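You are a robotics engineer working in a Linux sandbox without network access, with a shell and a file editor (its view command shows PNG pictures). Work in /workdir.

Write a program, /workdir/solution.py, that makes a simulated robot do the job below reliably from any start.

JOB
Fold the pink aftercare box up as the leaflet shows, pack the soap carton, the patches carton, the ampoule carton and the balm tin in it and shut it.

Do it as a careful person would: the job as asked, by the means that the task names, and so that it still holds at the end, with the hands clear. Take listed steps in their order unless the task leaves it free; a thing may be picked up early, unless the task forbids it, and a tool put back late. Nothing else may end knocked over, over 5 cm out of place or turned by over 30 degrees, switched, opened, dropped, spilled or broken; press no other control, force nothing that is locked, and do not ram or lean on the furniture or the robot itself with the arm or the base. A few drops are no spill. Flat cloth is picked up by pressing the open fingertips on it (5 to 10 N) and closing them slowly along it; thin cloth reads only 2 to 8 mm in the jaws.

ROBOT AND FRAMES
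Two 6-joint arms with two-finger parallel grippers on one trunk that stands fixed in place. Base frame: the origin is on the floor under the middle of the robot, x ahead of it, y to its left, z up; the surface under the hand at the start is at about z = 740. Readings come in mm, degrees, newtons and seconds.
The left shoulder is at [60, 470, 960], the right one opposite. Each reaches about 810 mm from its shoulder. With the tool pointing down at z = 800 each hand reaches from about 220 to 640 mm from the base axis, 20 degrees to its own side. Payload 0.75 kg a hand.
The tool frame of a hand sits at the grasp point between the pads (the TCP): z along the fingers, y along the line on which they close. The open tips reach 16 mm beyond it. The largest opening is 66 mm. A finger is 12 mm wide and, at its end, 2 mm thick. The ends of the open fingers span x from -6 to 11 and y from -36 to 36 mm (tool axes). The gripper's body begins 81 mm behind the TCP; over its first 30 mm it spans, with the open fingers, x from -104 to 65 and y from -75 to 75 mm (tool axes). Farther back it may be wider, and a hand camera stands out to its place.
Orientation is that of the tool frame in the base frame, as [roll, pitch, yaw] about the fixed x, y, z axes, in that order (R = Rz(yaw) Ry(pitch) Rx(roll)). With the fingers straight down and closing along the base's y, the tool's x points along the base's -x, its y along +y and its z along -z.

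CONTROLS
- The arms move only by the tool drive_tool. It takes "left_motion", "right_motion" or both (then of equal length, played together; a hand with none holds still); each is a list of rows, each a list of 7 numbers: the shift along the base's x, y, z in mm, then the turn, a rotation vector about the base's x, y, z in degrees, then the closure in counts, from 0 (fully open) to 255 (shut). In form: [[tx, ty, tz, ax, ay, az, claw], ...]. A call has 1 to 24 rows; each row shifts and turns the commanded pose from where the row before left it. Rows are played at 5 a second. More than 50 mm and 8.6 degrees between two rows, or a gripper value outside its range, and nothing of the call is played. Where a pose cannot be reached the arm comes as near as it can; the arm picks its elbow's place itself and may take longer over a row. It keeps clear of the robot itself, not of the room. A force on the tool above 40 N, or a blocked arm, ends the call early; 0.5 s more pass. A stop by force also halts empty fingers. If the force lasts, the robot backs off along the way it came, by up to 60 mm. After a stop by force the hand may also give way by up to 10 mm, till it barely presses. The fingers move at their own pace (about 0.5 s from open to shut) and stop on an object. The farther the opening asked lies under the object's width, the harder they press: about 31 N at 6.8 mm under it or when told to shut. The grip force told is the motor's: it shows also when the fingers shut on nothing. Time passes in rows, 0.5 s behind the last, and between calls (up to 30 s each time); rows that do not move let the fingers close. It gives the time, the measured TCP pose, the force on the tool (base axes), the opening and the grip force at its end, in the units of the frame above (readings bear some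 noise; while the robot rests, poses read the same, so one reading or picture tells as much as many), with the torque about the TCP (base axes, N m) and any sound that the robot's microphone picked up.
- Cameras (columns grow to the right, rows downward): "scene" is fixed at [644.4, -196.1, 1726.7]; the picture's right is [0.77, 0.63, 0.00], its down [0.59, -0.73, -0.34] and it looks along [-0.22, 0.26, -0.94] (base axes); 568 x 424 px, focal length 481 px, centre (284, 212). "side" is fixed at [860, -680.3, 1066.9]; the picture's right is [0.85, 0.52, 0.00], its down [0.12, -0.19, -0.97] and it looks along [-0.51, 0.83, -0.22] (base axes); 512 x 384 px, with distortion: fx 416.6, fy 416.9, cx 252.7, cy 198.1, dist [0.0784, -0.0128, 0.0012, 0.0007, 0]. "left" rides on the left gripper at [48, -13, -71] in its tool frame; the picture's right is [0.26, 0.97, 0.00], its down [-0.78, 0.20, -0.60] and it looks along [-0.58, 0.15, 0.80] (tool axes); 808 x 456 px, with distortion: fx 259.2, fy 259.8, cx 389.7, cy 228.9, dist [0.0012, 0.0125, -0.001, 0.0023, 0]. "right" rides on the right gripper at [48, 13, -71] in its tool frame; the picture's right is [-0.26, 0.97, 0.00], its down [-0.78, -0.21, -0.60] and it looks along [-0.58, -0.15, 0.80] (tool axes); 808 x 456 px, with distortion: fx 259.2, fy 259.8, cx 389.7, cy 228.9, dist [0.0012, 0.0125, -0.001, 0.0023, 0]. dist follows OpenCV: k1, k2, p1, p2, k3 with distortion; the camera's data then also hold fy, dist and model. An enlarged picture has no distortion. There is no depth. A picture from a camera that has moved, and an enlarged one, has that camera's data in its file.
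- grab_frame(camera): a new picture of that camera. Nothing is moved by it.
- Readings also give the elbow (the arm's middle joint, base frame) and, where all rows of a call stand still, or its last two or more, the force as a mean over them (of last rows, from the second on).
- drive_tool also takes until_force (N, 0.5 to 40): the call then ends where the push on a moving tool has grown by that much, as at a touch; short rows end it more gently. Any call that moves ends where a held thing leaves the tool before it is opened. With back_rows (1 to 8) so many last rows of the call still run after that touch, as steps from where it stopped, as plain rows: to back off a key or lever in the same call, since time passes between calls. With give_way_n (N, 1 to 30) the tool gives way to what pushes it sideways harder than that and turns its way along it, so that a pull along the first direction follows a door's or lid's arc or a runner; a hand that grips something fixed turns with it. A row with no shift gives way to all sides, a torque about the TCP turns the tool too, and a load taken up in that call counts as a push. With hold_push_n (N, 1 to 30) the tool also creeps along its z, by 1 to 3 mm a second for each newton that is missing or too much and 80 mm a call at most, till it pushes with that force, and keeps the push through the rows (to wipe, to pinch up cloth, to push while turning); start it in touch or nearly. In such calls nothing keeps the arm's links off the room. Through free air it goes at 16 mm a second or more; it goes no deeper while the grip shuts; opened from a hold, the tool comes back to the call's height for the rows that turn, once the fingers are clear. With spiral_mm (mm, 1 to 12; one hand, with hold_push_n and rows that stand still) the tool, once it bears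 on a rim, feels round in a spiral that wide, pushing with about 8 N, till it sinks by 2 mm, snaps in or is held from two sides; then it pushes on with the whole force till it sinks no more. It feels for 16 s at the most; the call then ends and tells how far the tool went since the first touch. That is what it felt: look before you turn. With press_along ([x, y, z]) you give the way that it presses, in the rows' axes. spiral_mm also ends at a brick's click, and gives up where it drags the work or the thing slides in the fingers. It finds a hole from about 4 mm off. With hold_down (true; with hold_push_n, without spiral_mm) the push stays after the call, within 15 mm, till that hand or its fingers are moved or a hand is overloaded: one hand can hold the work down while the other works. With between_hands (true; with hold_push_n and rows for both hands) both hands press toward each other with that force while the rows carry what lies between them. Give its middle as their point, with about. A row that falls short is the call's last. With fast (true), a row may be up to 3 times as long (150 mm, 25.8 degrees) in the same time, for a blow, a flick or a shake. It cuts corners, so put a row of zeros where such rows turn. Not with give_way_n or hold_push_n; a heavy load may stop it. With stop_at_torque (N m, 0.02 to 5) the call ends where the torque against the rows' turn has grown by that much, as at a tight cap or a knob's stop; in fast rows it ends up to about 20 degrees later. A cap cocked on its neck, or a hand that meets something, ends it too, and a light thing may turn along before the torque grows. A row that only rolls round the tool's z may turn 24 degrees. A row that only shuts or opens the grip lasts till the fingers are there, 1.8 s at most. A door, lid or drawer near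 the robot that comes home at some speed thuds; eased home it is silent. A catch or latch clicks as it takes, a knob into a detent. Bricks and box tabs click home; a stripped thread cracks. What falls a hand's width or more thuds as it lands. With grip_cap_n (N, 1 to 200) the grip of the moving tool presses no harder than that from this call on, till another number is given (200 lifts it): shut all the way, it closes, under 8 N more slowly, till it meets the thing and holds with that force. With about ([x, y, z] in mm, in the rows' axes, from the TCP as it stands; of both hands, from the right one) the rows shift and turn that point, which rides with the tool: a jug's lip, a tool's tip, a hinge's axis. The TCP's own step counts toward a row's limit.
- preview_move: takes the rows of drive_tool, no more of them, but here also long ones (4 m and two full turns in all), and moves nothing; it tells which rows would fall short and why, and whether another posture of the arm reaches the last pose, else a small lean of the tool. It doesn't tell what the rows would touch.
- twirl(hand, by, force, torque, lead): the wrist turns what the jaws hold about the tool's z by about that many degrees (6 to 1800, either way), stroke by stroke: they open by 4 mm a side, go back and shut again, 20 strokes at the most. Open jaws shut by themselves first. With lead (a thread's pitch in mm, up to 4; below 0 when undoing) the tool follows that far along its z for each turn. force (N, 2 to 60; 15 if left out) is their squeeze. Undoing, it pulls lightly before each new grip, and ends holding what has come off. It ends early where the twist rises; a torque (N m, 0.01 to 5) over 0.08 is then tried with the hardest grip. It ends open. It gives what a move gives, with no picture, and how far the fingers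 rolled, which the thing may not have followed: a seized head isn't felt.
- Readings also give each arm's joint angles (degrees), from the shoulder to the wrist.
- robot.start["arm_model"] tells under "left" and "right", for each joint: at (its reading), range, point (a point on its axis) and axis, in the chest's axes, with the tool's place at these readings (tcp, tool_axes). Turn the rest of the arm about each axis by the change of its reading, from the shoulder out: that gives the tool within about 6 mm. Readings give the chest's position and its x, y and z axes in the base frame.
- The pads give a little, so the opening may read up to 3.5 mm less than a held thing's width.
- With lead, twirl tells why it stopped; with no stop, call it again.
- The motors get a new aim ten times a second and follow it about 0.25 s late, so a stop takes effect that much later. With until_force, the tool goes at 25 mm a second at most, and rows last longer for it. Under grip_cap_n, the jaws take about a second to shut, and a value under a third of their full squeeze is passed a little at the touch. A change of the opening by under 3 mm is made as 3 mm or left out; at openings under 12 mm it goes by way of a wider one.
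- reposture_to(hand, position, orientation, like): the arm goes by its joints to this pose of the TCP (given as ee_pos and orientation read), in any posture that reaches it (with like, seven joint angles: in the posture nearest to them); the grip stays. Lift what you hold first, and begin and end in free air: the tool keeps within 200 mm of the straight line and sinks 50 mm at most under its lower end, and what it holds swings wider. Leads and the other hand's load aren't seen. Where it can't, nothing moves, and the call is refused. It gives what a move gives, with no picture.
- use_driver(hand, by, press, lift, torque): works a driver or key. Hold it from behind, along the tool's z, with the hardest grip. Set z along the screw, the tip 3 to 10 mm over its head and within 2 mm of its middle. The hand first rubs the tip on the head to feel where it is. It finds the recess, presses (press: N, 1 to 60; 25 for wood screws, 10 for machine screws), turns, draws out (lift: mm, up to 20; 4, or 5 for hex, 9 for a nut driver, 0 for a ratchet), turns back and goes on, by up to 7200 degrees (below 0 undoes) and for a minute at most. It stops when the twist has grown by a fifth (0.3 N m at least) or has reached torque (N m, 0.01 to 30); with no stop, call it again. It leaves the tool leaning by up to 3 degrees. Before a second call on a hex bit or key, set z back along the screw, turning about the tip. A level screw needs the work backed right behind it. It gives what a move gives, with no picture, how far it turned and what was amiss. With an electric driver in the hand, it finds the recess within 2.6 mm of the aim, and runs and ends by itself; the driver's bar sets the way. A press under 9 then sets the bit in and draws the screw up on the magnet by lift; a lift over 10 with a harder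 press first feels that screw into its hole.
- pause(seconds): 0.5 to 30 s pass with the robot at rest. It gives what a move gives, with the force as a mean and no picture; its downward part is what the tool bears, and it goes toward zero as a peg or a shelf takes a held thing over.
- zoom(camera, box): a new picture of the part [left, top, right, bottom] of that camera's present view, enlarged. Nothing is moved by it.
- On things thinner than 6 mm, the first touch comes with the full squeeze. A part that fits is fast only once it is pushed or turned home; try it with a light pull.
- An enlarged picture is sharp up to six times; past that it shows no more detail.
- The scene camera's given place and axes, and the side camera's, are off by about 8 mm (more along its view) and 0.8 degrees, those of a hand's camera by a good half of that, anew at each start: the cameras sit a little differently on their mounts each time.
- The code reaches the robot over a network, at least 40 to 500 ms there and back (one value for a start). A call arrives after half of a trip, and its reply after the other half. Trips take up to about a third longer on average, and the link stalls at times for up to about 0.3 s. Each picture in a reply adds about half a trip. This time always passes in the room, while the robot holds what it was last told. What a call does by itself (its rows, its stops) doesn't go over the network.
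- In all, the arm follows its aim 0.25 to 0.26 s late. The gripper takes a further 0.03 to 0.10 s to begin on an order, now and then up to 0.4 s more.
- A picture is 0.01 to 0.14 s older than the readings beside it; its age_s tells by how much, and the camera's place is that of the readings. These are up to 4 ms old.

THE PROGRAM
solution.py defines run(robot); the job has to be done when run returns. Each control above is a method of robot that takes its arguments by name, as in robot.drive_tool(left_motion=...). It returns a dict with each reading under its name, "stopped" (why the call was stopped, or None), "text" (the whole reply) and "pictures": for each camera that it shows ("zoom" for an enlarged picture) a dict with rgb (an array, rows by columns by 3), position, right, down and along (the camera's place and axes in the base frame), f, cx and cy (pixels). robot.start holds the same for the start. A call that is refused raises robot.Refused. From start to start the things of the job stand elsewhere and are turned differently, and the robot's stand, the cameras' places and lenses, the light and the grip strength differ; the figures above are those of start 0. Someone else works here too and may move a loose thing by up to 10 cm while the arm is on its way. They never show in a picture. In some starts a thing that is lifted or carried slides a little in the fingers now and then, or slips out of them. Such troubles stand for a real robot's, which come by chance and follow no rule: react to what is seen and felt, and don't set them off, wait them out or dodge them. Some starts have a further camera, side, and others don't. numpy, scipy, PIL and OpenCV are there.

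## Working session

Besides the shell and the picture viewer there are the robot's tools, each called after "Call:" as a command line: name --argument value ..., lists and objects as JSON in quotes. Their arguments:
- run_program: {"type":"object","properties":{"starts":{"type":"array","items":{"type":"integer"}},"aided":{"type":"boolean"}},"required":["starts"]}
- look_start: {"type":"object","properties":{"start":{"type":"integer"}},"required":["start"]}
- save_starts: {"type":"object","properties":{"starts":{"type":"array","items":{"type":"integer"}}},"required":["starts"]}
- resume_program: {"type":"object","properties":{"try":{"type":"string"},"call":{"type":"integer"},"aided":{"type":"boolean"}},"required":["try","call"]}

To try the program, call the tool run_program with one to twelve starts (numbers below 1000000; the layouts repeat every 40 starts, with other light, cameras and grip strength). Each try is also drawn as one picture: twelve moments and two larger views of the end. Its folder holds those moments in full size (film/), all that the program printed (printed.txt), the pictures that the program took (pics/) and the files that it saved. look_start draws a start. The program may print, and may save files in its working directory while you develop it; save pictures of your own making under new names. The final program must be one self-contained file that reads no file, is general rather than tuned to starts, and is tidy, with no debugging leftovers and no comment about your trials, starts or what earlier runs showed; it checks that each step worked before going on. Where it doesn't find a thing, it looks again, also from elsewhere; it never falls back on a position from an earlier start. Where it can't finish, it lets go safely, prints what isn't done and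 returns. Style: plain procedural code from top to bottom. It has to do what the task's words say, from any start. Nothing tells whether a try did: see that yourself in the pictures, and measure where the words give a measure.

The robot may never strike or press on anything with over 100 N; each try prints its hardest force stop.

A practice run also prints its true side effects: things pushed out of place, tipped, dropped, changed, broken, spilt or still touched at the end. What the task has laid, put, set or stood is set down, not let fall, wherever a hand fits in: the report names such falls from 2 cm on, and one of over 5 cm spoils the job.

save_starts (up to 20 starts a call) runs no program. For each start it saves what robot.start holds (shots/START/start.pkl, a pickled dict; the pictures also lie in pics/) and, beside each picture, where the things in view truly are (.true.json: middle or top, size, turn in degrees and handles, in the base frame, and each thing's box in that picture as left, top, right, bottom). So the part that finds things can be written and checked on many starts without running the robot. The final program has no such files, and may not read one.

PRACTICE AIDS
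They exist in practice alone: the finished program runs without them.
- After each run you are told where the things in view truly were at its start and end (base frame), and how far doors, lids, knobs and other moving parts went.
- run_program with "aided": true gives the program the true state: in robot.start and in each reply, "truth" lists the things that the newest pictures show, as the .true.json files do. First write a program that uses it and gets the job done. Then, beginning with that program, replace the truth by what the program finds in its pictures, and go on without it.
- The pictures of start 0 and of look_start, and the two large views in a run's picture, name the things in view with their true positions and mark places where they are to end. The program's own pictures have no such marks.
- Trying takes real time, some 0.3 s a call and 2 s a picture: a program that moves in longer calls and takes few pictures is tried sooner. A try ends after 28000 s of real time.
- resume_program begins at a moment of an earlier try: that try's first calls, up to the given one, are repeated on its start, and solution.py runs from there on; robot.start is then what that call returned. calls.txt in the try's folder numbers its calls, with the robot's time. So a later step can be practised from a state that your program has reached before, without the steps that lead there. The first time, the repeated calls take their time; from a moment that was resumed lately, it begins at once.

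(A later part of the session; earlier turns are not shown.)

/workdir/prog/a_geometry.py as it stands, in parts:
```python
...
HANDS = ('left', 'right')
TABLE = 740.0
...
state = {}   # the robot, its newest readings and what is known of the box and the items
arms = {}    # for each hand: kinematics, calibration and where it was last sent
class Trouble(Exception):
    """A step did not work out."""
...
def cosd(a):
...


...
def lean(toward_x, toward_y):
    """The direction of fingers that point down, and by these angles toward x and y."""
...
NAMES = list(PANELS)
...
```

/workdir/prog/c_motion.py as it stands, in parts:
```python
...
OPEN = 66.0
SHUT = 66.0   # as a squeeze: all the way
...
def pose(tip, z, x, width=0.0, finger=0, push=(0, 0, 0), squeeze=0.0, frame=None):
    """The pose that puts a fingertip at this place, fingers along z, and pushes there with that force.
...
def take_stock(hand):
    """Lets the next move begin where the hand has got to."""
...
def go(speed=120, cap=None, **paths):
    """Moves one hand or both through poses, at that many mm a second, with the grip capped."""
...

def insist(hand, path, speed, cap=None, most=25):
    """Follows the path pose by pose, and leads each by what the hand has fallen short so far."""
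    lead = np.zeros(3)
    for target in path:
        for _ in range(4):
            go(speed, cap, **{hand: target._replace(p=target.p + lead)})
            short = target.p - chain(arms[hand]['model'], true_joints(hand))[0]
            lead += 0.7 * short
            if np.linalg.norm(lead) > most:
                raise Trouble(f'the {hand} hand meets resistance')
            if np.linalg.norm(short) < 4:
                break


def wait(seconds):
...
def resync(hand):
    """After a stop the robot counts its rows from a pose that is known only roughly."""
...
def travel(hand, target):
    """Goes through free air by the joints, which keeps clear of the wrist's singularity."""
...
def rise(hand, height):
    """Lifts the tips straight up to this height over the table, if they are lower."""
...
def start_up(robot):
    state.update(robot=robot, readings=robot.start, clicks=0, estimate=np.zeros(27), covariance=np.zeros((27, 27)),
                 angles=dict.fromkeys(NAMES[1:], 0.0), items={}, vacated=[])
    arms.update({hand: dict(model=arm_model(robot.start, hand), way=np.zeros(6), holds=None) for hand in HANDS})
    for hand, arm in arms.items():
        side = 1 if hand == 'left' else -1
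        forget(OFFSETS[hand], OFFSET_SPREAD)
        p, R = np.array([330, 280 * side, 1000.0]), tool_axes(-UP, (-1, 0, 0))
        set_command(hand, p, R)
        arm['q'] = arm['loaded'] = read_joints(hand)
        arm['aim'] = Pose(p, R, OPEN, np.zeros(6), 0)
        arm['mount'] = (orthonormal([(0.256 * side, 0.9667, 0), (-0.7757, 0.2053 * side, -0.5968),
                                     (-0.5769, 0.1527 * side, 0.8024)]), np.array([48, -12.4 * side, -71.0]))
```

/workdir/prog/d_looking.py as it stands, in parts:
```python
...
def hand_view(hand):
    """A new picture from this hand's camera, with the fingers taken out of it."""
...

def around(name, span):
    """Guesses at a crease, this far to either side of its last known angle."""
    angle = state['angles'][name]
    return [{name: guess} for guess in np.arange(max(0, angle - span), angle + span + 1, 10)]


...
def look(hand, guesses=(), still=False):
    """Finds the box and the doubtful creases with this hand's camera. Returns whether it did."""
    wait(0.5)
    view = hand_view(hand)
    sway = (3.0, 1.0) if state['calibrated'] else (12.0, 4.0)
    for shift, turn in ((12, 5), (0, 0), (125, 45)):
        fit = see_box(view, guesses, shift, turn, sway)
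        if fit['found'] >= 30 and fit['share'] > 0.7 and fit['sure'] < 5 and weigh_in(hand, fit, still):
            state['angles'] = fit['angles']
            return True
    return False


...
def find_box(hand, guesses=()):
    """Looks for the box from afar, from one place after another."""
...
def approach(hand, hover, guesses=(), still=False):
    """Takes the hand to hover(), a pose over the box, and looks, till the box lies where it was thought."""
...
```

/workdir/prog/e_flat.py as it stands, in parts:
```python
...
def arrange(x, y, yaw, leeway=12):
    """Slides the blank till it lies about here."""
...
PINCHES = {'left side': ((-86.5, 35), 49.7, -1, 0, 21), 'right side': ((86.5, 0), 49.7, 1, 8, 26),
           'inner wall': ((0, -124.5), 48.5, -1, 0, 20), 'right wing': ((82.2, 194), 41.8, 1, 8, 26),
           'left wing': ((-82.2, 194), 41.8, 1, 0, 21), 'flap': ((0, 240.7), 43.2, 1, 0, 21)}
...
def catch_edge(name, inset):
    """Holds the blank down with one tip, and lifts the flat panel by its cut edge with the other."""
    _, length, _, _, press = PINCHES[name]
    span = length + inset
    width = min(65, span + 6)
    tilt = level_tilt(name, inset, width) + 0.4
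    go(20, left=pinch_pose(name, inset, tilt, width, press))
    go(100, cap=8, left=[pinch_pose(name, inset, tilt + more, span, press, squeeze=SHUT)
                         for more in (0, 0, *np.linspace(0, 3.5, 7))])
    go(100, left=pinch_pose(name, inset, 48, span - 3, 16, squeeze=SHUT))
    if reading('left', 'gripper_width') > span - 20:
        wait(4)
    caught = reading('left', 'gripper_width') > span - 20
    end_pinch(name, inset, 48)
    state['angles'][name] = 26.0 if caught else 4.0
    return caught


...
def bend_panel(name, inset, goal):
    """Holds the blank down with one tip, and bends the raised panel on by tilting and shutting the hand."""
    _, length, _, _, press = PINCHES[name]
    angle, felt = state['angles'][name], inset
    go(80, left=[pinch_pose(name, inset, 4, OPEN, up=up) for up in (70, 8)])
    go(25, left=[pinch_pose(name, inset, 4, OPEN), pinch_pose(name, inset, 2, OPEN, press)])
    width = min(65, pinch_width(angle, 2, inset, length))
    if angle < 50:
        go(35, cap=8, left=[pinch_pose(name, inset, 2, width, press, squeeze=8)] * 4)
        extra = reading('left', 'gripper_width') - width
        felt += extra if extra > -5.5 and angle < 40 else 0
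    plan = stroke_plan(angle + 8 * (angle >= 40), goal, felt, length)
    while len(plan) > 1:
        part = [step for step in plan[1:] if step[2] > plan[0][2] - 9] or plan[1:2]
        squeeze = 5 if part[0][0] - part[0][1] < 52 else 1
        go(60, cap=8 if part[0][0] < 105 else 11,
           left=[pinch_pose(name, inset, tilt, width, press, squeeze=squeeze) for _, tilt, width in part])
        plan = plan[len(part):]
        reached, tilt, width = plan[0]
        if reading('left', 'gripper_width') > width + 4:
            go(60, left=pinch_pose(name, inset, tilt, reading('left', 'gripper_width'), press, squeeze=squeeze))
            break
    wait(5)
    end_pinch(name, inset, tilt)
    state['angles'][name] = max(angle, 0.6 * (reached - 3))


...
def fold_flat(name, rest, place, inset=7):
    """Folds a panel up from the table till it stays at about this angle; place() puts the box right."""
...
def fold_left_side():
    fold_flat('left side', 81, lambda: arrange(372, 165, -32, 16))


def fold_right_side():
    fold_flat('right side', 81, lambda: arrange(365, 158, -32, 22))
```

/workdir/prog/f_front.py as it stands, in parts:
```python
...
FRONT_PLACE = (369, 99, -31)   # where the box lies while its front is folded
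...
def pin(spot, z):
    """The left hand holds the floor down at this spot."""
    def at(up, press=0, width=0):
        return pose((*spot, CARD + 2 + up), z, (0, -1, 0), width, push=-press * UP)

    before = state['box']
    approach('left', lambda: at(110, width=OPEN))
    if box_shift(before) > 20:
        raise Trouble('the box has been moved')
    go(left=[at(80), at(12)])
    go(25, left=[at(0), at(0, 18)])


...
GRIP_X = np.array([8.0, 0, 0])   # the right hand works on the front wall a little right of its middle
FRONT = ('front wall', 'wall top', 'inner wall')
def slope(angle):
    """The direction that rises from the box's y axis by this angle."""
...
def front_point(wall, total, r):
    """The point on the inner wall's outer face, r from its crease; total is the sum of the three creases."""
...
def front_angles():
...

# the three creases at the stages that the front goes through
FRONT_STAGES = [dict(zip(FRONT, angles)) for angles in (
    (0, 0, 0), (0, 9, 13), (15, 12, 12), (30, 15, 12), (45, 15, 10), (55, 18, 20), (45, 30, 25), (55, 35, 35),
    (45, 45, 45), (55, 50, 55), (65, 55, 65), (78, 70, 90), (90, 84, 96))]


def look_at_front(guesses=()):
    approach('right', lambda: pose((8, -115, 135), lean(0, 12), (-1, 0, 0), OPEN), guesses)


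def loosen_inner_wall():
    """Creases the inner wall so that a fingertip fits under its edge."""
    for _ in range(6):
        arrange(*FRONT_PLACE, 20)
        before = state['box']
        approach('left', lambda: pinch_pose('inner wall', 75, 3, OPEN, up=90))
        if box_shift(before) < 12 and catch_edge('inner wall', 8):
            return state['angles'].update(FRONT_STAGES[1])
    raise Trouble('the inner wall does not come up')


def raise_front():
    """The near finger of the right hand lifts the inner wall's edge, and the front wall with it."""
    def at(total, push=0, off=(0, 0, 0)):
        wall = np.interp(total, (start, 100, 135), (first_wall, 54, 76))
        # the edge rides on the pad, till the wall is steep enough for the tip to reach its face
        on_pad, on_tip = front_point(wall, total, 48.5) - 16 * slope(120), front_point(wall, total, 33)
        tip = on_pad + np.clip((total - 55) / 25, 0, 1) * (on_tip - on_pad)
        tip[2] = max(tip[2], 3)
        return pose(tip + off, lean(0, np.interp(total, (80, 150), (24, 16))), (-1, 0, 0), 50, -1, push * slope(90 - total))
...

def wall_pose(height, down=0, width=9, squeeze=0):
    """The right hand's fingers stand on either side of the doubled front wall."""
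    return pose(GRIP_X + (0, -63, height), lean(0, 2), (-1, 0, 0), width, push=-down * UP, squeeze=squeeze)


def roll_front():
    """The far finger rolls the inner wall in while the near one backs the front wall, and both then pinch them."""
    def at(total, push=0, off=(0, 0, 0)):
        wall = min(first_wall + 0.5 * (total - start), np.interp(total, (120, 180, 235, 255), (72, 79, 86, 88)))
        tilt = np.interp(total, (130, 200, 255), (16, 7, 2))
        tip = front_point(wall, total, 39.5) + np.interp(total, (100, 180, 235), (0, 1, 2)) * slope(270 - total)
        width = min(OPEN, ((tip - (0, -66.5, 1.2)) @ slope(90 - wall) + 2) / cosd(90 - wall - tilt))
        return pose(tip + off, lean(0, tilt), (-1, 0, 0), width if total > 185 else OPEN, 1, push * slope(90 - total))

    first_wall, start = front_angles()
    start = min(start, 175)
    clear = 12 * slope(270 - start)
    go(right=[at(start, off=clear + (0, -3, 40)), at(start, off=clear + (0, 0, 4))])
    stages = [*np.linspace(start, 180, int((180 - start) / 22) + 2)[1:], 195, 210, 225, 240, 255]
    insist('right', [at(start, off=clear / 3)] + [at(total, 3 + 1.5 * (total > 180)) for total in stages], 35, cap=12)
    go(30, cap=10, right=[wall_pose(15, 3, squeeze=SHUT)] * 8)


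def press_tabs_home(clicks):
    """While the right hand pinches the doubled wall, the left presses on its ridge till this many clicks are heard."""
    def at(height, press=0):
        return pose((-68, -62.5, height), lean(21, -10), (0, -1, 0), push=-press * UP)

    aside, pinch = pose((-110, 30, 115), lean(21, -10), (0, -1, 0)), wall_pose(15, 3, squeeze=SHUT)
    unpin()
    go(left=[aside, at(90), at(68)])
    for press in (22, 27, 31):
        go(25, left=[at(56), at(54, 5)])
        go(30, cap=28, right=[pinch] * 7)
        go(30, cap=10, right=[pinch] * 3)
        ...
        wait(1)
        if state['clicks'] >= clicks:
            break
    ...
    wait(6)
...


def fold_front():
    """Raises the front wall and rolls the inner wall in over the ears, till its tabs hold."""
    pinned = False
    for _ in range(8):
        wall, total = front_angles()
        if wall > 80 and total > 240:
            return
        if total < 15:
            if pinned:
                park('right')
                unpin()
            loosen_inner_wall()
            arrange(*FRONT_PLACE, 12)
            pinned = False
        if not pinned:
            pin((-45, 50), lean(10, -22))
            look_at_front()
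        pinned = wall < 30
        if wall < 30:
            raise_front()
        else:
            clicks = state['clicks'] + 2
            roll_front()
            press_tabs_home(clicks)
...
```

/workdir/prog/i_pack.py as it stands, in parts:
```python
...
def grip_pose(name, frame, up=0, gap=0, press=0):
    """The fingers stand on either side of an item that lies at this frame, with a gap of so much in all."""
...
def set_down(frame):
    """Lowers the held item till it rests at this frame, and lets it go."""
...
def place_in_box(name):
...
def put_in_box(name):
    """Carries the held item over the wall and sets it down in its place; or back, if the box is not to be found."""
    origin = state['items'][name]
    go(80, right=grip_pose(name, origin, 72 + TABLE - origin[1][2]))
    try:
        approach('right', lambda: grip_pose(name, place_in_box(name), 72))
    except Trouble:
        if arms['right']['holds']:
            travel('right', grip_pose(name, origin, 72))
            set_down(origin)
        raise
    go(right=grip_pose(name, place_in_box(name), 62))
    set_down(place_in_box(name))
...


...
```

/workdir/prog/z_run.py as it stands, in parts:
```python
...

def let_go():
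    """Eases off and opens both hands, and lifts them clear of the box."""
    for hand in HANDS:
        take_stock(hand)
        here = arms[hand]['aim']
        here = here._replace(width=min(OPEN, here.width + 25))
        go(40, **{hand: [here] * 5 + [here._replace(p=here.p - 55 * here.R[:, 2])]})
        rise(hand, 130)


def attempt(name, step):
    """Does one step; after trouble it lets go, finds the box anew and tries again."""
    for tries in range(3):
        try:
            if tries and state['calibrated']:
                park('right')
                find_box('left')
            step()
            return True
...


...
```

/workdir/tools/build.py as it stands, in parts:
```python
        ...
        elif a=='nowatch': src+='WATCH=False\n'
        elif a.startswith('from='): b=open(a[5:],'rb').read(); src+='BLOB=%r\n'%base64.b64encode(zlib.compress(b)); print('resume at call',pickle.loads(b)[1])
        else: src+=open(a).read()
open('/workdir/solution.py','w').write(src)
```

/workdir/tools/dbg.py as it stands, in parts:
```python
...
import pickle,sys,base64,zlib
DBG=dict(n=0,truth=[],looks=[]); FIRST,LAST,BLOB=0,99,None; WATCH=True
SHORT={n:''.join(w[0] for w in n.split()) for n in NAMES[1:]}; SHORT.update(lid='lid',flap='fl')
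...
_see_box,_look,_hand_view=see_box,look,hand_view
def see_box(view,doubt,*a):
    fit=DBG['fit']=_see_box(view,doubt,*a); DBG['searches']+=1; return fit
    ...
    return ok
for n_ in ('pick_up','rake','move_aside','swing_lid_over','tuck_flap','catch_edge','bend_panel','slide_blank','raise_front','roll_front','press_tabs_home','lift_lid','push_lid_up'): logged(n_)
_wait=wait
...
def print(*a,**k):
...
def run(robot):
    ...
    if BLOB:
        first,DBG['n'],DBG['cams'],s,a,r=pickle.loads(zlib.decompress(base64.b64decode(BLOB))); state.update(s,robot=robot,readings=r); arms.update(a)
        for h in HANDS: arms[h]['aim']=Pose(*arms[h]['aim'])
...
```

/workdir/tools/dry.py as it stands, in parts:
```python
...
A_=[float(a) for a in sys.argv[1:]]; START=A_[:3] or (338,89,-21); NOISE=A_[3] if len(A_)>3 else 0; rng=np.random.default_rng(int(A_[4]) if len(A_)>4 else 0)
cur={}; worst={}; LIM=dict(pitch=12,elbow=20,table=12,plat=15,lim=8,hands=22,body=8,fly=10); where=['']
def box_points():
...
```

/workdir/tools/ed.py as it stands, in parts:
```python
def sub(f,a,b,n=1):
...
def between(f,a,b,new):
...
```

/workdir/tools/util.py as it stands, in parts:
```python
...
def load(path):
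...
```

```bash
cd /workdir && cat tools/ed.py
python3 - <<'EOF'
exec(open('/workdir/tools/ed.py').read())
sub('d_looking.py','''def around(name, span):
    """Guesses at a crease, this far to either side of its last known angle."""
    angle = state['angles'][name]
    return [{name: guess} for guess in np.arange(max(0, angle - span), angle + span + 1, 10)]
''','''def creases_for(name, angle):
    """The creases' angles when a panel is folded this far. The inner wall hangs on two of them."""
    return {'wall top': 0.55 * angle, name: 0.45 * angle} if name == 'inner wall' else {name: angle}


def fold_of(name):
    return sum(state['angles'][crease] for crease in creases_for(name, 0))


def around(name, span):
    """Guesses at how far a panel is folded, this much to either side of what was last known."""
    angle = fold_of(name)
    return [creases_for(name, guess) for guess in np.arange(max(0, angle - span), angle + span + 1, 10)]
''')
sub('d_looking.py','''    wait(0.5)
    view = hand_view(hand)
    sway =''','''    state['guesses'] = guesses or state['guesses']
    wait(0.5)
    view = hand_view(hand)
    sway =''')
sub('c_motion.py',"angles=dict.fromkeys(NAMES[1:], 0.0), items={}, vacated=[])","angles=dict.fromkeys(NAMES[1:], 0.0), guesses=(), items={}, vacated=[])")
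sub('c_motion.py',"def insist(hand, path, speed, cap=None, most=25):","def insist(hand, path, speed, cap=None, most=20):")
sub('e_flat.py',"'inner wall': ((0, -124.5), 48.5, -1, 0, 20)","'inner wall': ((0, -121.5), 51.5, -1, 0, 20)")
sub('e_flat.py',"    state['angles'][name] = 26.0 if caught else 4.0\n    return caught\n","    state['angles'].update(creases_for(name, 26.0 if caught else 4.0))\n    return caught\n")
sub('e_flat.py',"angle, felt = state['angles'][name], inset","angle, felt = fold_of(name), inset")
sub('e_flat.py',"    state['angles'][name] = max(angle, 0.6 * (reached - 3))","    state['angles'].update(creases_for(name, max(angle, 0.6 * (reached - 3))))")
sub('e_flat.py',"        angle = state['angles'][name]\n        if angle > rest - 5:","        angle = fold_of(name)\n        if angle > rest - 5:")
sub('e_flat.py',"fold_flat('left side', 81,","fold_flat('left side', 83,")
sub('e_flat.py',"fold_flat('right side', 81,","fold_flat('right side', 82,")
sub('f_front.py',"""    go(left=[at(80), at(12)])
    go(25, left=[at(0), at(0, 18)])""","""    go(left=[at(95)] * 5 + [at(12)])
    go(25, left=[at(0), at(0, 14)])""")
s=open('/workdir/prog/f_front.py').read()
a=s.index("# the three creases at the stages"); b=s.index("def wall_pose(")
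s=s[:a]+'''# the three creases at the stages that the front goes through
FRONT_STAGES = [dict(zip(FRONT, angles)) for angles in (
    (0, 0, 0), (0, 15, 12), (0, 30, 25), (0, 38, 32), (0, 47, 39), (14, 46, 38), (28, 45, 38), (40, 44, 36), (40, 35, 28),
    (48, 48, 42), (52, 55, 55), (65, 55, 65), (78, 70, 90), (90, 84, 96))]


def look_at_front():
    approach('right', lambda: pose((8, -115, 135), lean(0, 12), (-1, 0, 0), OPEN), FRONT_STAGES)


def lift_front():
    """The right hand pinches the standing inner wall, and draws the front wall up by it."""
    def at(wall, width, out=0):
        total = np.interp(wall, (first_wall, 68), (start, 114))
        tip = front_point(wall, total, 28 + out) - 1.2 * slope(270 - total)
        return pose(tip, lean(0, 0.8 * (90 - total)), (-1, 0, 0), width, squeeze=SHUT * (width < 5))

    first_wall, start = front_angles()
    go(right=at(first_wall, 36, 45))
    go(60, right=at(first_wall, 36))
    go(30, cap=15, right=[at(first_wall, 3)] * 3)
    go(40, right=[at(wall, 3) for wall in np.linspace(first_wall, 68, 7)])
    wait(5)
    go(60, right=[at(55, 3)] + [at(55, 36)] * 4 + [at(55, 36, 55)])
    resync('right')
    state['angles'].update(FRONT_STAGES[7])


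'''+s[b:]
a=s.index("def roll_front():"); b=s.index("def press_tabs_home(")
s=s[:a]+'''def roll_front():
    """The near finger raises the front wall and backs it, while the far one rolls the inner wall in over the ears."""
    def raising(wall, back=0, push=0):
        tip = GRIP_X + (0, -66.5, 1.2) + 44 * slope(180 - wall) + 1.2 * slope(270 - wall) - back * lean(0, 45)
        return pose(tip, lean(0, 45), (-1, 0, 0), OPEN, -1, push * slope(90 - wall))

    def rolling(total, push=0):
        wall = np.interp(total, (205, 235, 255), (80, 85, 88))
        tilt = np.interp(total, (140, 165, 180, 200, 225, 255), (48, 30, 19, 11, 6, 2))
        tip = front_point(wall, total, 39.5) + np.interp(total, (100, 180, 235), (0, 1, 2)) * slope(270 - total)
        width = ((tip - (0, -66.5, 1.2)) @ slope(90 - wall) + 1.2) / cosd(90 - wall - tilt)
        return pose(tip, lean(0, tilt), (-1, 0, 0), width, 1, push * slope(90 - total))

    start = np.clip(front_angles()[0] - 14, 20, 65)
    go(right=[raising(start, 85), raising(start, 30)])
    go(50, right=[raising(start)] + [raising(wall, push=2) for wall in np.linspace(start, 80, 6)[1:]])
    go(35, cap=12, right=[rolling(140)] * 3 + [rolling(152)])
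    insist('right', [rolling(total, 2) for total in (165, 180, 195, 210, 225, 240, 255)], 35, cap=12)
    go(30, cap=10, right=[wall_pose(15, 3, squeeze=SHUT)] * 8)


'''+s[b:]
a=s.index("def fold_front():")
s=s[:a]+'''def fold_front():
    """Creases the inner wall to a hook, raises the front wall, and rolls the hook in till its tabs hold."""
    pinned = False
    for _ in range(8):
        wall, total = front_angles()
        if wall > 80 and total > 240:
            return
        if not pinned:
            if wall < 10 and total < 75:
                fold_flat('inner wall', 85, lambda: arrange(*FRONT_PLACE, 20), 5)
            arrange(*FRONT_PLACE, 14)
            pin((-40, 55), lean(10, -25))
            look_at_front()
        pinned = front_angles()[0] < 25
        if pinned:
            lift_front()
        else:
            clicks = state['clicks'] + 2
            roll_front()
            press_tabs_home(clicks)
        look_at_front()
    raise Trouble('the front wall does not hold')
'''
open('/workdir/prog/f_front.py','w').write(s)
sub('i_pack.py','''    """Carries the held item over the wall and sets it down in its place; or back, if the box is not to be found."""
    origin = state['items'][name]
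    go(80, right=grip_pose(name, origin, 72 + TABLE - origin[1][2]))
    try:
        approach('right', lambda: grip_pose(name, place_in_box(name), 72))
    except Trouble:
        if arms['right']['holds']:
            travel('right', grip_pose(name, origin, 72))
            set_down(origin)
        raise
''','''    """Carries the held item over the wall and sets it down in its place."""
    origin = state['items'][name]
    go(80, right=grip_pose(name, origin, 72 + TABLE - origin[1][2]))
    approach('right', lambda: grip_pose(name, place_in_box(name), 72))
''')
between('z_run.py','def let_go():','def attempt(','''def let_go():
    """Eases off both hands, puts a held item back where it was taken, and lifts the hands clear of the box."""
    for hand in HANDS:
        take_stock(hand)
    go(40, **{hand: [arms[hand]['aim']] * 3 for hand in HANDS})
    name = arms['right']['holds']
    if name:
        rise('right', 90)
        travel('right', grip_pose(name, state['items'][name], 80))
        set_down(state['items'][name])
    for hand in ('right', 'left'):
        here = arms[hand]['aim']
        here = here._replace(width=min(OPEN, here.width + 20))
        go(40, **{hand: [here] * 5 + [here._replace(p=here.p - 55 * here.R[:, 2])]})
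        rise(hand, 130)


''')
sub('z_run.py',"find_box('left')\n","find_box('left', state['guesses'])\n")
sub('z_run.py',"for tries in range(3):","for tries in range(4):")
EOF
sed -i "s/'raise_front',/'lift_front',/" tools/dbg.py; sed -n '/def let_go/,/def run/p' prog/z_run.py | head -24; LOOKS=1 python3 tools/dry.py 2>&1 | grep -vE 'look (slide|arrange)' | sed -n '/front ears/,/back ears/p' | cut -c1-400
```

```text
def sub(f,a,b,n=1):
    f='/workdir/'+f; s=open(f).read(); assert s.count(a)>=1,(f,a); open(f,'w').write(s.replace(a,b) if n==0 else s.replace(a,b,n))
def between(f,a,b,new):
    f='/workdir/'+f; s=open(f).read(); i=s.index(a); j=s.index(b,i) if b else len(s); open(f,'w').write(s[:i]+new+s[j:])
def let_go():
    """Eases off and opens both hands, and lifts them clear of the box."""
    for hand in HANDS:
        take_stock(hand)
        here = arms[hand]['aim']
        here = here._replace(width=min(OPEN, here.width + 25))
        go(40, **{hand: [here] * 5 + [here._replace(p=here.p - 55 * here.R[:, 2])]})
        rise(hand, 130)


def attempt(name, step):
    """Does one step; after trouble it lets go, finds the box anew and tries again."""
    for tries in range(3):
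        try:
            if tries and state['calibrated']:
                park('right')
                find_box('left')
            step()
            return True
        except (Trouble, state['robot'].Refused) as trouble:
            print(f'Could not {name}: {trouble}')
            try:
                let_go()
            except (Trouble, state['robot'].Refused):
fold the front ears in 178 fold_ear<fold_front_ears r plat=4
   look loosen_inner_wall l 104 [0.6, 0.4, 0.7, 0.3, 0.4, 0.2] 
   look pin l 167 [0.8, 0.7, 1.2, 0.4, 0.4, 0.2] 
   look look_at_front r 149 [0.7, 0.3, 1.0, 0.3, 0.6, 0.2] 
   look look_at_front r 147 [1.1, 0.8, 1.6, 0.4, 0.7, 0.2] front wall:1.2 wall top:4.2 inner wall:4.1
   look look_at_front r 124 [1.6, 0.6, 1.9, 0.5, 0.6, 0.3] front wall:1.4 wall top:6.0 inner wall:6.0
roll the front wall in 247 press_tabs_home<fold_front l hands=13 | press_tabs_home<fold_front r hands=17
   look hold_front r 75 [1.5, 1.4, 2.1, 0.6, 0.8, 0.3] 
   look fold_ear l 149 [0.9, 1.1, 1.6, 0.5, 0.5, 0.3] left back ear:1.0
   look fold_ear l 166 [0.7, 0.9, 1.6, 0.5, 0.4, 0.2] left back ear:1.1
   look fold_ear l 167 [1.0, 0.7, 1.5, 0.5, 0.3, 0.2] right back ear:1.7
   look fold_ear l 193 [0.6, 0.6, 1.5, 0.5, 0.3, 0.2] right back ear:0.9
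fold the back ears in 279 fold_ear<fold_back_ears l hands=17 | let_front_go<fold_back_ears r hands=20 | travel<park<fold_back_ears r hands=19Traceback (most recent call last):
  File "<stdin>", line 2, in <module>
  File "<string>", line 2, in sub
FileNotFoundError: [Errno 2] No such file or directory: '/workdir/d_looking.py'
```

```bash
cd /workdir && cat > tools/ed.py <<'EOF'
import os
def _p(f): return '/workdir/'+f if os.path.exists('/workdir/'+f) else '/workdir/prog/'+f
def sub(f,a,b,n=1):
    f=_p(f); s=open(f).read(); assert s.count(a)>=1,(f,a); open(f,'w').write(s.replace(a,b) if n==0 else s.replace(a,b,n))
def between(f,a,b,new):
    f=_p(f); s=open(f).read(); i=s.index(a); j=s.index(b,i) if b else len(s); open(f,'w').write(s[:i]+new+s[j:])
EOF
python3 - <<'EOF'
exec(open('/workdir/tools/ed.py').read())
between('d_looking.py','def around(name, span):','def see_box(','''def creases_for(name, angle):
    """The creases' angles when a panel is folded this far. The inner wall hangs on two of them."""
    return {'wall top': 0.55 * angle, name: 0.45 * angle} if name == 'inner wall' else {name: angle}


def fold_of(name):
    return sum(state['angles'][crease] for crease in creases_for(name, 0))


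def around(name, span):
    """Guesses at how far a panel is folded, this much to either side of what was last known."""
    angle = fold_of(name)
    return [creases_for(name, guess) for guess in np.arange(max(0, angle - span), angle + span + 1, 10)]


''')
sub('d_looking.py','''    wait(0.5)
    view = hand_view(hand)
    sway =''','''    state['guesses'] = guesses or state['guesses']
    wait(0.5)
    view = hand_view(hand)
    sway =''')
sub('c_motion.py',"angles=dict.fromkeys(NAMES[1:], 0.0), items={}, vacated=[])","angles=dict.fromkeys(NAMES[1:], 0.0), guesses=(), items={}, vacated=[])")
sub('c_motion.py',"def insist(hand, path, speed, cap=None, most=25):","def insist(hand, path, speed, cap=None, most=20):")
sub('e_flat.py',"'inner wall': ((0, -124.5), 48.5, -1, 0, 20)","'inner wall': ((0, -121.5), 51.5, -1, 0, 20)")
sub('e_flat.py',"    state['angles'][name] = 26.0 if caught else 4.0\n    return caught\n","    state['angles'].update(creases_for(name, 26.0 if caught else 4.0))\n    return caught\n")
sub('e_flat.py',"angle, felt = state['angles'][name], inset","angle, felt = fold_of(name), inset")
sub('e_flat.py',"    state['angles'][name] = max(angle, 0.6 * (reached - 3))","    state['angles'].update(creases_for(name, max(angle, 0.6 * (reached - 3))))")
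sub('e_flat.py',"        angle = state['angles'][name]\n        if angle > rest - 5:","        angle = fold_of(name)\n        if angle > rest - 5:")
sub('e_flat.py',"fold_flat('left side', 81,","fold_flat('left side', 83,")
sub('e_flat.py',"fold_flat('right side', 81,","fold_flat('right side', 82,")
sub('f_front.py',"""    go(left=[at(80), at(12)])
    go(25, left=[at(0), at(0, 18)])""","""    go(left=[at(95)] * 5 + [at(12)])
    go(25, left=[at(0), at(0, 14)])""")
between('f_front.py',"# the three creases at the stages","def wall_pose(",'''# the three creases at the stages that the front goes through
FRONT_STAGES = [dict(zip(FRONT, angles)) for angles in (
    (0, 0, 0), (0, 15, 12), (0, 30, 25), (0, 38, 32), (0, 47, 39), (14, 46, 38), (28, 45, 38), (40, 44, 36), (40, 35, 28),
    (48, 48, 42), (52, 55, 55), (65, 55, 65), (78, 70, 90), (90, 84, 96))]


def look_at_front():
    approach('right', lambda: pose((8, -115, 135), lean(0, 12), (-1, 0, 0), OPEN), FRONT_STAGES)


def lift_front():
    """The right hand pinches the standing inner wall, and draws the front wall up by it."""
    def at(wall, width, out=0):
        total = np.interp(wall, (first_wall, 68), (start, 114))
        tip = front_point(wall, total, 28 + out) - 1.2 * slope(270 - total)
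        return pose(tip, lean(0, 0.8 * (90 - total)), (-1, 0, 0), width, squeeze=SHUT * (width < 5))

    first_wall, start = front_angles()
    go(right=at(first_wall, 36, 45))
    go(60, right=at(first_wall, 36))
    go(30, cap=15, right=[at(first_wall, 3)] * 3)
    go(40, right=[at(wall, 3) for wall in np.linspace(first_wall, 68, 7)])
    wait(5)
    go(60, right=[at(55, 3)] + [at(55, 36)] * 4 + [at(55, 36, 55)])
    resync('right')
    state['angles'].update(FRONT_STAGES[7])


''')
between('f_front.py',"def roll_front():","def press_tabs_home(",'''def roll_front():
    """The near finger raises the front wall and backs it, while the far one rolls the inner wall in over the ears."""
    def raising(wall, back=0, push=0):
        tip = GRIP_X + (0, -66.5, 1.2) + 44 * slope(180 - wall) + 1.2 * slope(270 - wall) - back * lean(0, 45)
        return pose(tip, lean(0, 45), (-1, 0, 0), OPEN, -1, push * slope(90 - wall))

    def rolling(total, push=0):
        wall = np.interp(total, (205, 235, 255), (80, 85, 88))
        tilt = np.interp(total, (140, 165, 180, 200, 225, 255), (48, 30, 19, 11, 6, 2))
        tip = front_point(wall, total, 39.5) + np.interp(total, (100, 180, 235), (0, 1, 2)) * slope(270 - total)
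        width = ((tip - (0, -66.5, 1.2)) @ slope(90 - wall) + 1.2) / cosd(90 - wall - tilt)
        return pose(tip, lean(0, tilt), (-1, 0, 0), width, 1, push * slope(90 - total))

    start = np.clip(front_angles()[0] - 14, 20, 65)
    go(right=[raising(start, 85), raising(start, 30)])
    go(50, right=[raising(start)] + [raising(wall, push=2) for wall in np.linspace(start, 80, 6)[1:]])
    go(35, cap=12, right=[rolling(140)] * 3 + [rolling(152)])
    insist('right', [rolling(total, 2) for total in (165, 180, 195, 210, 225, 240, 255)], 35, cap=12)
    go(30, cap=10, right=[wall_pose(15, 3, squeeze=SHUT)] * 8)


''')
between('f_front.py',"def fold_front():",None,'''def fold_front():
    """Creases the inner wall to a hook, raises the front wall, and rolls the hook in till its tabs hold."""
    pinned = False
    for _ in range(8):
        wall, total = front_angles()
        if wall > 80 and total > 240:
            return
        if not pinned:
            if wall < 10 and total < 75:
                fold_flat('inner wall', 85, lambda: arrange(*FRONT_PLACE, 20), 5)
            arrange(*FRONT_PLACE, 14)
            pin((-40, 55), lean(10, -25))
            look_at_front()
        pinned = front_angles()[0] < 25
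        if pinned:
            lift_front()
        else:
            clicks = state['clicks'] + 2
            roll_front()
            press_tabs_home(clicks)
        look_at_front()
    raise Trouble('the front wall does not hold')
''')
sub('i_pack.py','''    """Carries the held item over the wall and sets it down in its place; or back, if the box is not to be found."""
    origin = state['items'][name]
    go(80, right=grip_pose(name, origin, 72 + TABLE - origin[1][2]))
    try:
        approach('right', lambda: grip_pose(name, place_in_box(name), 72))
    except Trouble:
        if arms['right']['holds']:
            travel('right', grip_pose(name, origin, 72))
            set_down(origin)
        raise
''','''    """Carries the held item over the wall and sets it down in its place."""
    origin = state['items'][name]
    go(80, right=grip_pose(name, origin, 72 + TABLE - origin[1][2]))
    approach('right', lambda: grip_pose(name, place_in_box(name), 72))
''')
between('z_run.py','def let_go():','def attempt(','''def let_go():
    """Eases off both hands, puts a held item back where it was taken, and lifts the hands clear of the box."""
    for hand in HANDS:
        take_stock(hand)
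    go(40, **{hand: [arms[hand]['aim']] * 3 for hand in HANDS})
    name = arms['right']['holds']
    if name:
        rise('right', 90)
        travel('right', grip_pose(name, state['items'][name], 80))
        set_down(state['items'][name])
    for hand in ('right', 'left'):
        here = arms[hand]['aim']
        here = here._replace(width=min(OPEN, here.width + 20))
        go(40, **{hand: [here] * 5 + [here._replace(p=here.p - 55 * here.R[:, 2])]})
        rise(hand, 130)


''')
sub('z_run.py',"find_box('left')\n","find_box('left', state['guesses'])\n")
sub('z_run.py',"for tries in range(3):","for tries in range(4):")
sub('tools/dbg.py',"state.update(s,robot=robot,readings=r);","state.update({'guesses':(),**s},robot=robot,readings=r);")
EOF
LOOKS=1 python3 tools/dry.py 2>&1 | grep -vE 'look (slide|arrange)' | sed -n '/front ears/,/front wall in/p' | cut -c1-600
```

```text
fold the front ears in 176 fold_ear<fold_front_ears r plat=4
   look look_at_panel l 105 [0.7, 0.5, 0.8, 0.4, 0.4, 0.2] wall top:4.1 inner wall:4.6
   look look_at_panel l 102 [0.6, 0.4, 0.6, 0.3, 0.4, 0.2] wall top:4.4 inner wall:5.3
   look look_at_panel l 104 [0.7, 0.4, 0.8, 0.5, 0.4, 0.2] wall top:4.0 inner wall:4.1
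   look look_at_panel l 110 [0.6, 0.4, 0.8, 0.4, 0.4, 0.2] wall top:3.9 inner wall:4.1
   look look_at_panel l 115 [0.6, 0.4, 0.7, 0.4, 0.4, 0.2] wall top:3.8 inner wall:4.0
   look pin l 166 [0.8, 0.7, 1.3, 0.4, 0.4, 0.2] 
   look look_at_front r 108 [1.4, 0.9, 2.0, 0.5, 0.7, 0.3] front wall:3.0 wall top:4.4 inner wall:4.7
TROUBLE roll the front wall in lift_front<fold_front the right hand cannot reach a pose
```

```bash
cd /workdir && python3 - <<'EOF'
exec(open('/workdir/tools/ed.py').read())
sub('f_front.py',"total = np.interp(wall, (first_wall, 68), (start, 114))","total = np.interp(wall, (first_wall, 62), (start, 100))")
sub('f_front.py',"lean(0, 0.8 * (90 - total)), (-1, 0, 0), width, squeeze","lean(0, max(0, 90 - total)), (-1, 0, 0), width, squeeze")
sub('f_front.py',"np.linspace(first_wall, 68, 7)","np.linspace(first_wall, 62, 7)")
sub('f_front.py',"right=[at(55, 3)] + [at(55, 36)] * 4 + [at(55, 36, 55)])","right=[at(40, 3)] + [at(40, 44)] * 4 + [at(40, 44, 38)])")
sub('f_front.py',"(28, 45, 38), (40, 44, 36), (40, 35, 28),\n    (48,","(25, 45, 38), (35, 44, 36), (35, 35, 28),\n    (48,")
EOF
sed -i 's/elbow=20/elbow=26/' tools/dry.py; LOOKS=1 python3 tools/dry.py 2>&1 | grep -vE 'look (slide|arrange)' | sed -n '/front ears/,/front wall in/p' | cut -c1-900 | tail -5
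```

```text
   look pin l 166 [0.8, 0.7, 1.3, 0.4, 0.4, 0.2] 
   look look_at_front r 108 [1.4, 0.9, 2.0, 0.5, 0.7, 0.3] front wall:3.0 wall top:4.4 inner wall:4.7
   look look_at_front r 167 [1.2, 0.7, 1.1, 0.4, 0.7, 0.2] front wall:1.1 wall top:4.5 inner wall:3.9
   look look_at_front r 124 [1.6, 0.6, 1.9, 0.5, 0.6, 0.3] front wall:1.4 wall top:6.0 inner wall:6.0
roll the front wall in 280 roll_front<fold_front r pitch=2 | press_tabs_home<fold_front l hands=13 | press_tabs_home<fold_front r hands=17
```

```bash
cd /workdir && python3 - <<'EOF'
exec(open('/workdir/tools/ed.py').read())
sub('f_front.py',"+ 44 * slope(180 - wall) + 1.2 * slope(270 - wall) - back * lean(0, 45)","+ 45 * slope(180 - wall) + 1.2 * slope(270 - wall) - back * lean(0, 35)")
sub('f_front.py',"return pose(tip, lean(0, 45), (-1, 0, 0), OPEN, -1,","return pose(tip, lean(0, 35), (-1, 0, 0), OPEN, -1,")
sub('f_front.py',"wall = np.interp(total, (205, 235, 255), (80, 85, 88))","wall = np.interp(total, (158, 175, 205, 235, 255), (85, 80, 80, 85, 88))")
sub('f_front.py',"(140, 165, 180, 200, 225, 255), (48, 30, 19, 11, 6, 2))","(158, 180, 200, 225, 255), (35, 19, 11, 6, 2))")
sub('f_front.py',"np.linspace(start, 80, 6)[1:]])","np.linspace(start, 86, 6)[1:]])")
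sub('f_front.py',"right=[rolling(140)] * 3 + [rolling(152)])","right=[rolling(158)] * 4)")
sub('f_front.py',"(165, 180, 195, 210, 225, 240, 255)], 35","(170, 182, 195, 210, 225, 240, 255)], 35")
sub('f_front.py',"start = np.clip(front_angles()[0] - 14, 20, 65)","start = np.clip(front_angles()[0] - 14, 15, 65)")
EOF
python3 tools/dry.py 2>&1 | grep 'front wall in' | cut -c1-900; python3 tools/build.py from=runs/059_start4/st_4.pkl last=4; for s in 7 8 9 12 13; do python3 -c "
import pickle; print($s, pickle.load(open('runs/059_start$s/st_4.pkl','rb'))[1])" 2>&1 | tail -1; done
```

```text
roll the front wall in 280 roll_front<fold_front r pitch=10 | press_tabs_home<fold_front l hands=13 | press_tabs_home<fold_front r hands=17
resume at call 251
7 260
8 241
9 255
12 278
13 227
```

```bash
cd /workdir && python3 - <<'EOF'
exec(open('/workdir/tools/ed.py').read())
sub('tools/build.py',"""b=open(a[5:],'rb').read(); src+='BLOB=%r\\n'%base64.b64encode(zlib.compress(b)); print('resume at call',pickle.loads(b)[1])""",
"""b=open(a[5:],'rb').read(); s=pickle.loads(b); src+='BLOB[%r]=%r\\n'%(tuple(s[5]['left_ee_pos']+s[5]['right_ee_pos']),base64.b64encode(zlib.compress(b))); print(a,'resume at call',s[1])""")
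sub('tools/dbg.py',"FIRST,LAST,BLOB=0,99,None","FIRST,LAST,BLOB=0,99,{}")
sub('tools/dbg.py',"base64.b64decode(BLOB)","base64.b64decode(BLOB[min(BLOB,key=lambda k:np.abs(np.array(k)-np.r_[robot.start['left_ee_pos'],robot.start['right_ee_pos']]).sum())])")
EOF
python3 tools/build.py from=runs/059_start4/st_4.pkl from=runs/059_start12/st_4.pkl
```

```text
from=runs/059_start4/st_4.pkl resume at call 251
from=runs/059_start12/st_4.pkl resume at call 278
```

Call:
resume_program --try "059_start12" --call 278 --aided true

```text
start 12: the program ran to its end; ended at 1417 s after 455 calls; force stops 1, the hardest at 45 N; side effects: none; picture: runs/060_start12/film.png
truly, at the start (base frame, mm): pink aftercare box middle [319.0, 168.0, 741.0], turned -21.0 degrees; soap carton middle [472.0, -82.0, 758.0], turned -58.0 degrees; pink aftercare box inside top [320.0, 170.0, 743.0], turned -21.0 degrees; patches carton middle [619.0, -107.0, 757.0], turned -58.0 degrees; ampoule carton middle [565.0, -23.0, 757.0], turned -58.0 degrees; balm tin middle [526.0, -166.0, 757.0], turned -58.0 degrees; pink aftercare box front wall middle [287.0, 82.0, 741.0], turned to -0.0 degrees (shut 90.0, open 0.0); pink aftercare box wall top middle [276.0, 55.0, 741.0], turned to -0.0 degrees (shut 90.0, open 0.0); pink aftercare box right side middle [424.0, 129.0, 741.0], turned to -0.0 degrees (shut 90.0, open 0.0); pink aftercare box right front ear middle [391.0, 42.0, 741.0], turned to -0.0 degrees (shut 90.0, open 0.0); pink aftercare box inner wall middle [266.0, 28.0, 741.0], turned to -0.0 degrees (shut 90.0, open 0.0); pink aftercare box back wall middle [352.0, 254.0, 741.0], turned to -0.0 degrees (shut 90.0, open 0.0); pink aftercare box left side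 middle [214.0, 207.0, 741.0], turned to -0.0 degrees (shut 90.0, open 0.0); pink aftercare box left front ear middle [182.0, 121.0, 741.0], turned to -0.0 degrees (shut 90.0, open 0.0); pink aftercare box right back ear middle [456.0, 214.0, 741.0], turned to 0.0 degrees (shut 90.0, open 0.0); pink aftercare box left back ear middle [246.0, 293.0, 741.0], turned to 0.0 degrees (shut 90.0, open 0.0)
truly, at the end (base frame, mm): pink aftercare box middle [369.0, 185.0, 742.0], turned -36.0 degrees; soap carton middle [472.0, -82.0, 758.0], turned -58.0 degrees; pink aftercare box inside top [370.0, 187.0, 743.0], turned -36.0 degrees; patches carton middle [619.0, -107.0, 757.0], turned -58.0 degrees; ampoule carton middle [565.0, -23.0, 757.0], turned -58.0 degrees; balm tin middle [526.0, -166.0, 757.0], turned -58.0 degrees; pink aftercare box inner wall middle [294.0, 82.0, 789.0], turned to 20.2 degrees (shut 90.0, open 0.0); pink aftercare box left front ear middle [275.0, 169.0, 775.0], turned to 79.1 degrees (shut 90.0, open 0.0); pink aftercare box wall top middle [301.0, 91.0, 763.0], turned to 26.5 degrees (shut 90.0, open 0.0); pink aftercare box front wall middle [316.0, 112.0, 751.0], turned to 21.9 degrees (shut 90.0, open 0.0); pink aftercare box right front ear middle [383.0, 90.0, 775.0], turned to 78.6 degrees (shut 90.0, open 0.0); pink aftercare box left back ear middle [347.0, 315.0, 766.0], turned to 0.1 degrees (shut 90.0, open 0.0); pink aftercare box left side middle [293.0, 241.0, 766.0], turned to 71.8 degrees (shut 90.0, open 0.0); pink aftercare box back wall middle [423.0, 260.0, 742.0], turned to 0.0 degrees (shut 90.0, open 0.0); pink aftercare box right back ear middle [500.0, 204.0, 766.0], turned to 0.2 degrees (shut 90.0, open 0.0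); pink aftercare box right side middle [446.0, 130.0, 766.0], turned to 71.8 degrees (shut 90.0, open 0.0)
truly, parts that move: pink aftercare box front wall turns from 90 (shut) to 0 (open) degrees: -0 at the start, -0.1 to 89.5 on the way, 21.9 at the end; pink aftercare box wall top turns from 90 (shut) to 0 (open) degrees: -0 at the start, -0 to 68.3 on the way, 26.5 at the end; pink aftercare box right side turns from 90 (shut) to 0 (open) degrees: -0 at the start, -0 to 132.2 on the way, 71.8 at the end; pink aftercare box right front ear turns from 90 (shut) to 0 (open) degrees: -0 at the start, -0 to 137 on the way, 78.6 at the end; pink aftercare box inner wall turns from 90 (shut) to 0 (open) degrees: -0 at the start, -1 to 91.5 on the way, 20.2 at the end; pink aftercare box back wall turns from 90 (shut) to 0 (open) degrees: -0 at the start, -0.7 to 2.6 on the way, 0 at the end; pink aftercare box left side turns from 90 (shut) to 0 (open) degrees: -0 at the start, -0 to 131.3 on the way, 71.8 at the end; pink aftercare box left front ear turns from 90 (shut) to 0 (open) degrees: -0 at the start, -0.1 to 137.5 on the way, 79.1 at the end
Could not roll the front wall in: the right hand meets resistance
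Could not roll the front wall in: it found no way there; nothing moved
Could not roll the front wall in: the box is not to be seen
Could not roll the front wall in: stopped in row 5 (left hand): the force on the tool passed its limit at 45 N (the readings are from after the stop); the commanded pose is now the measured one
```

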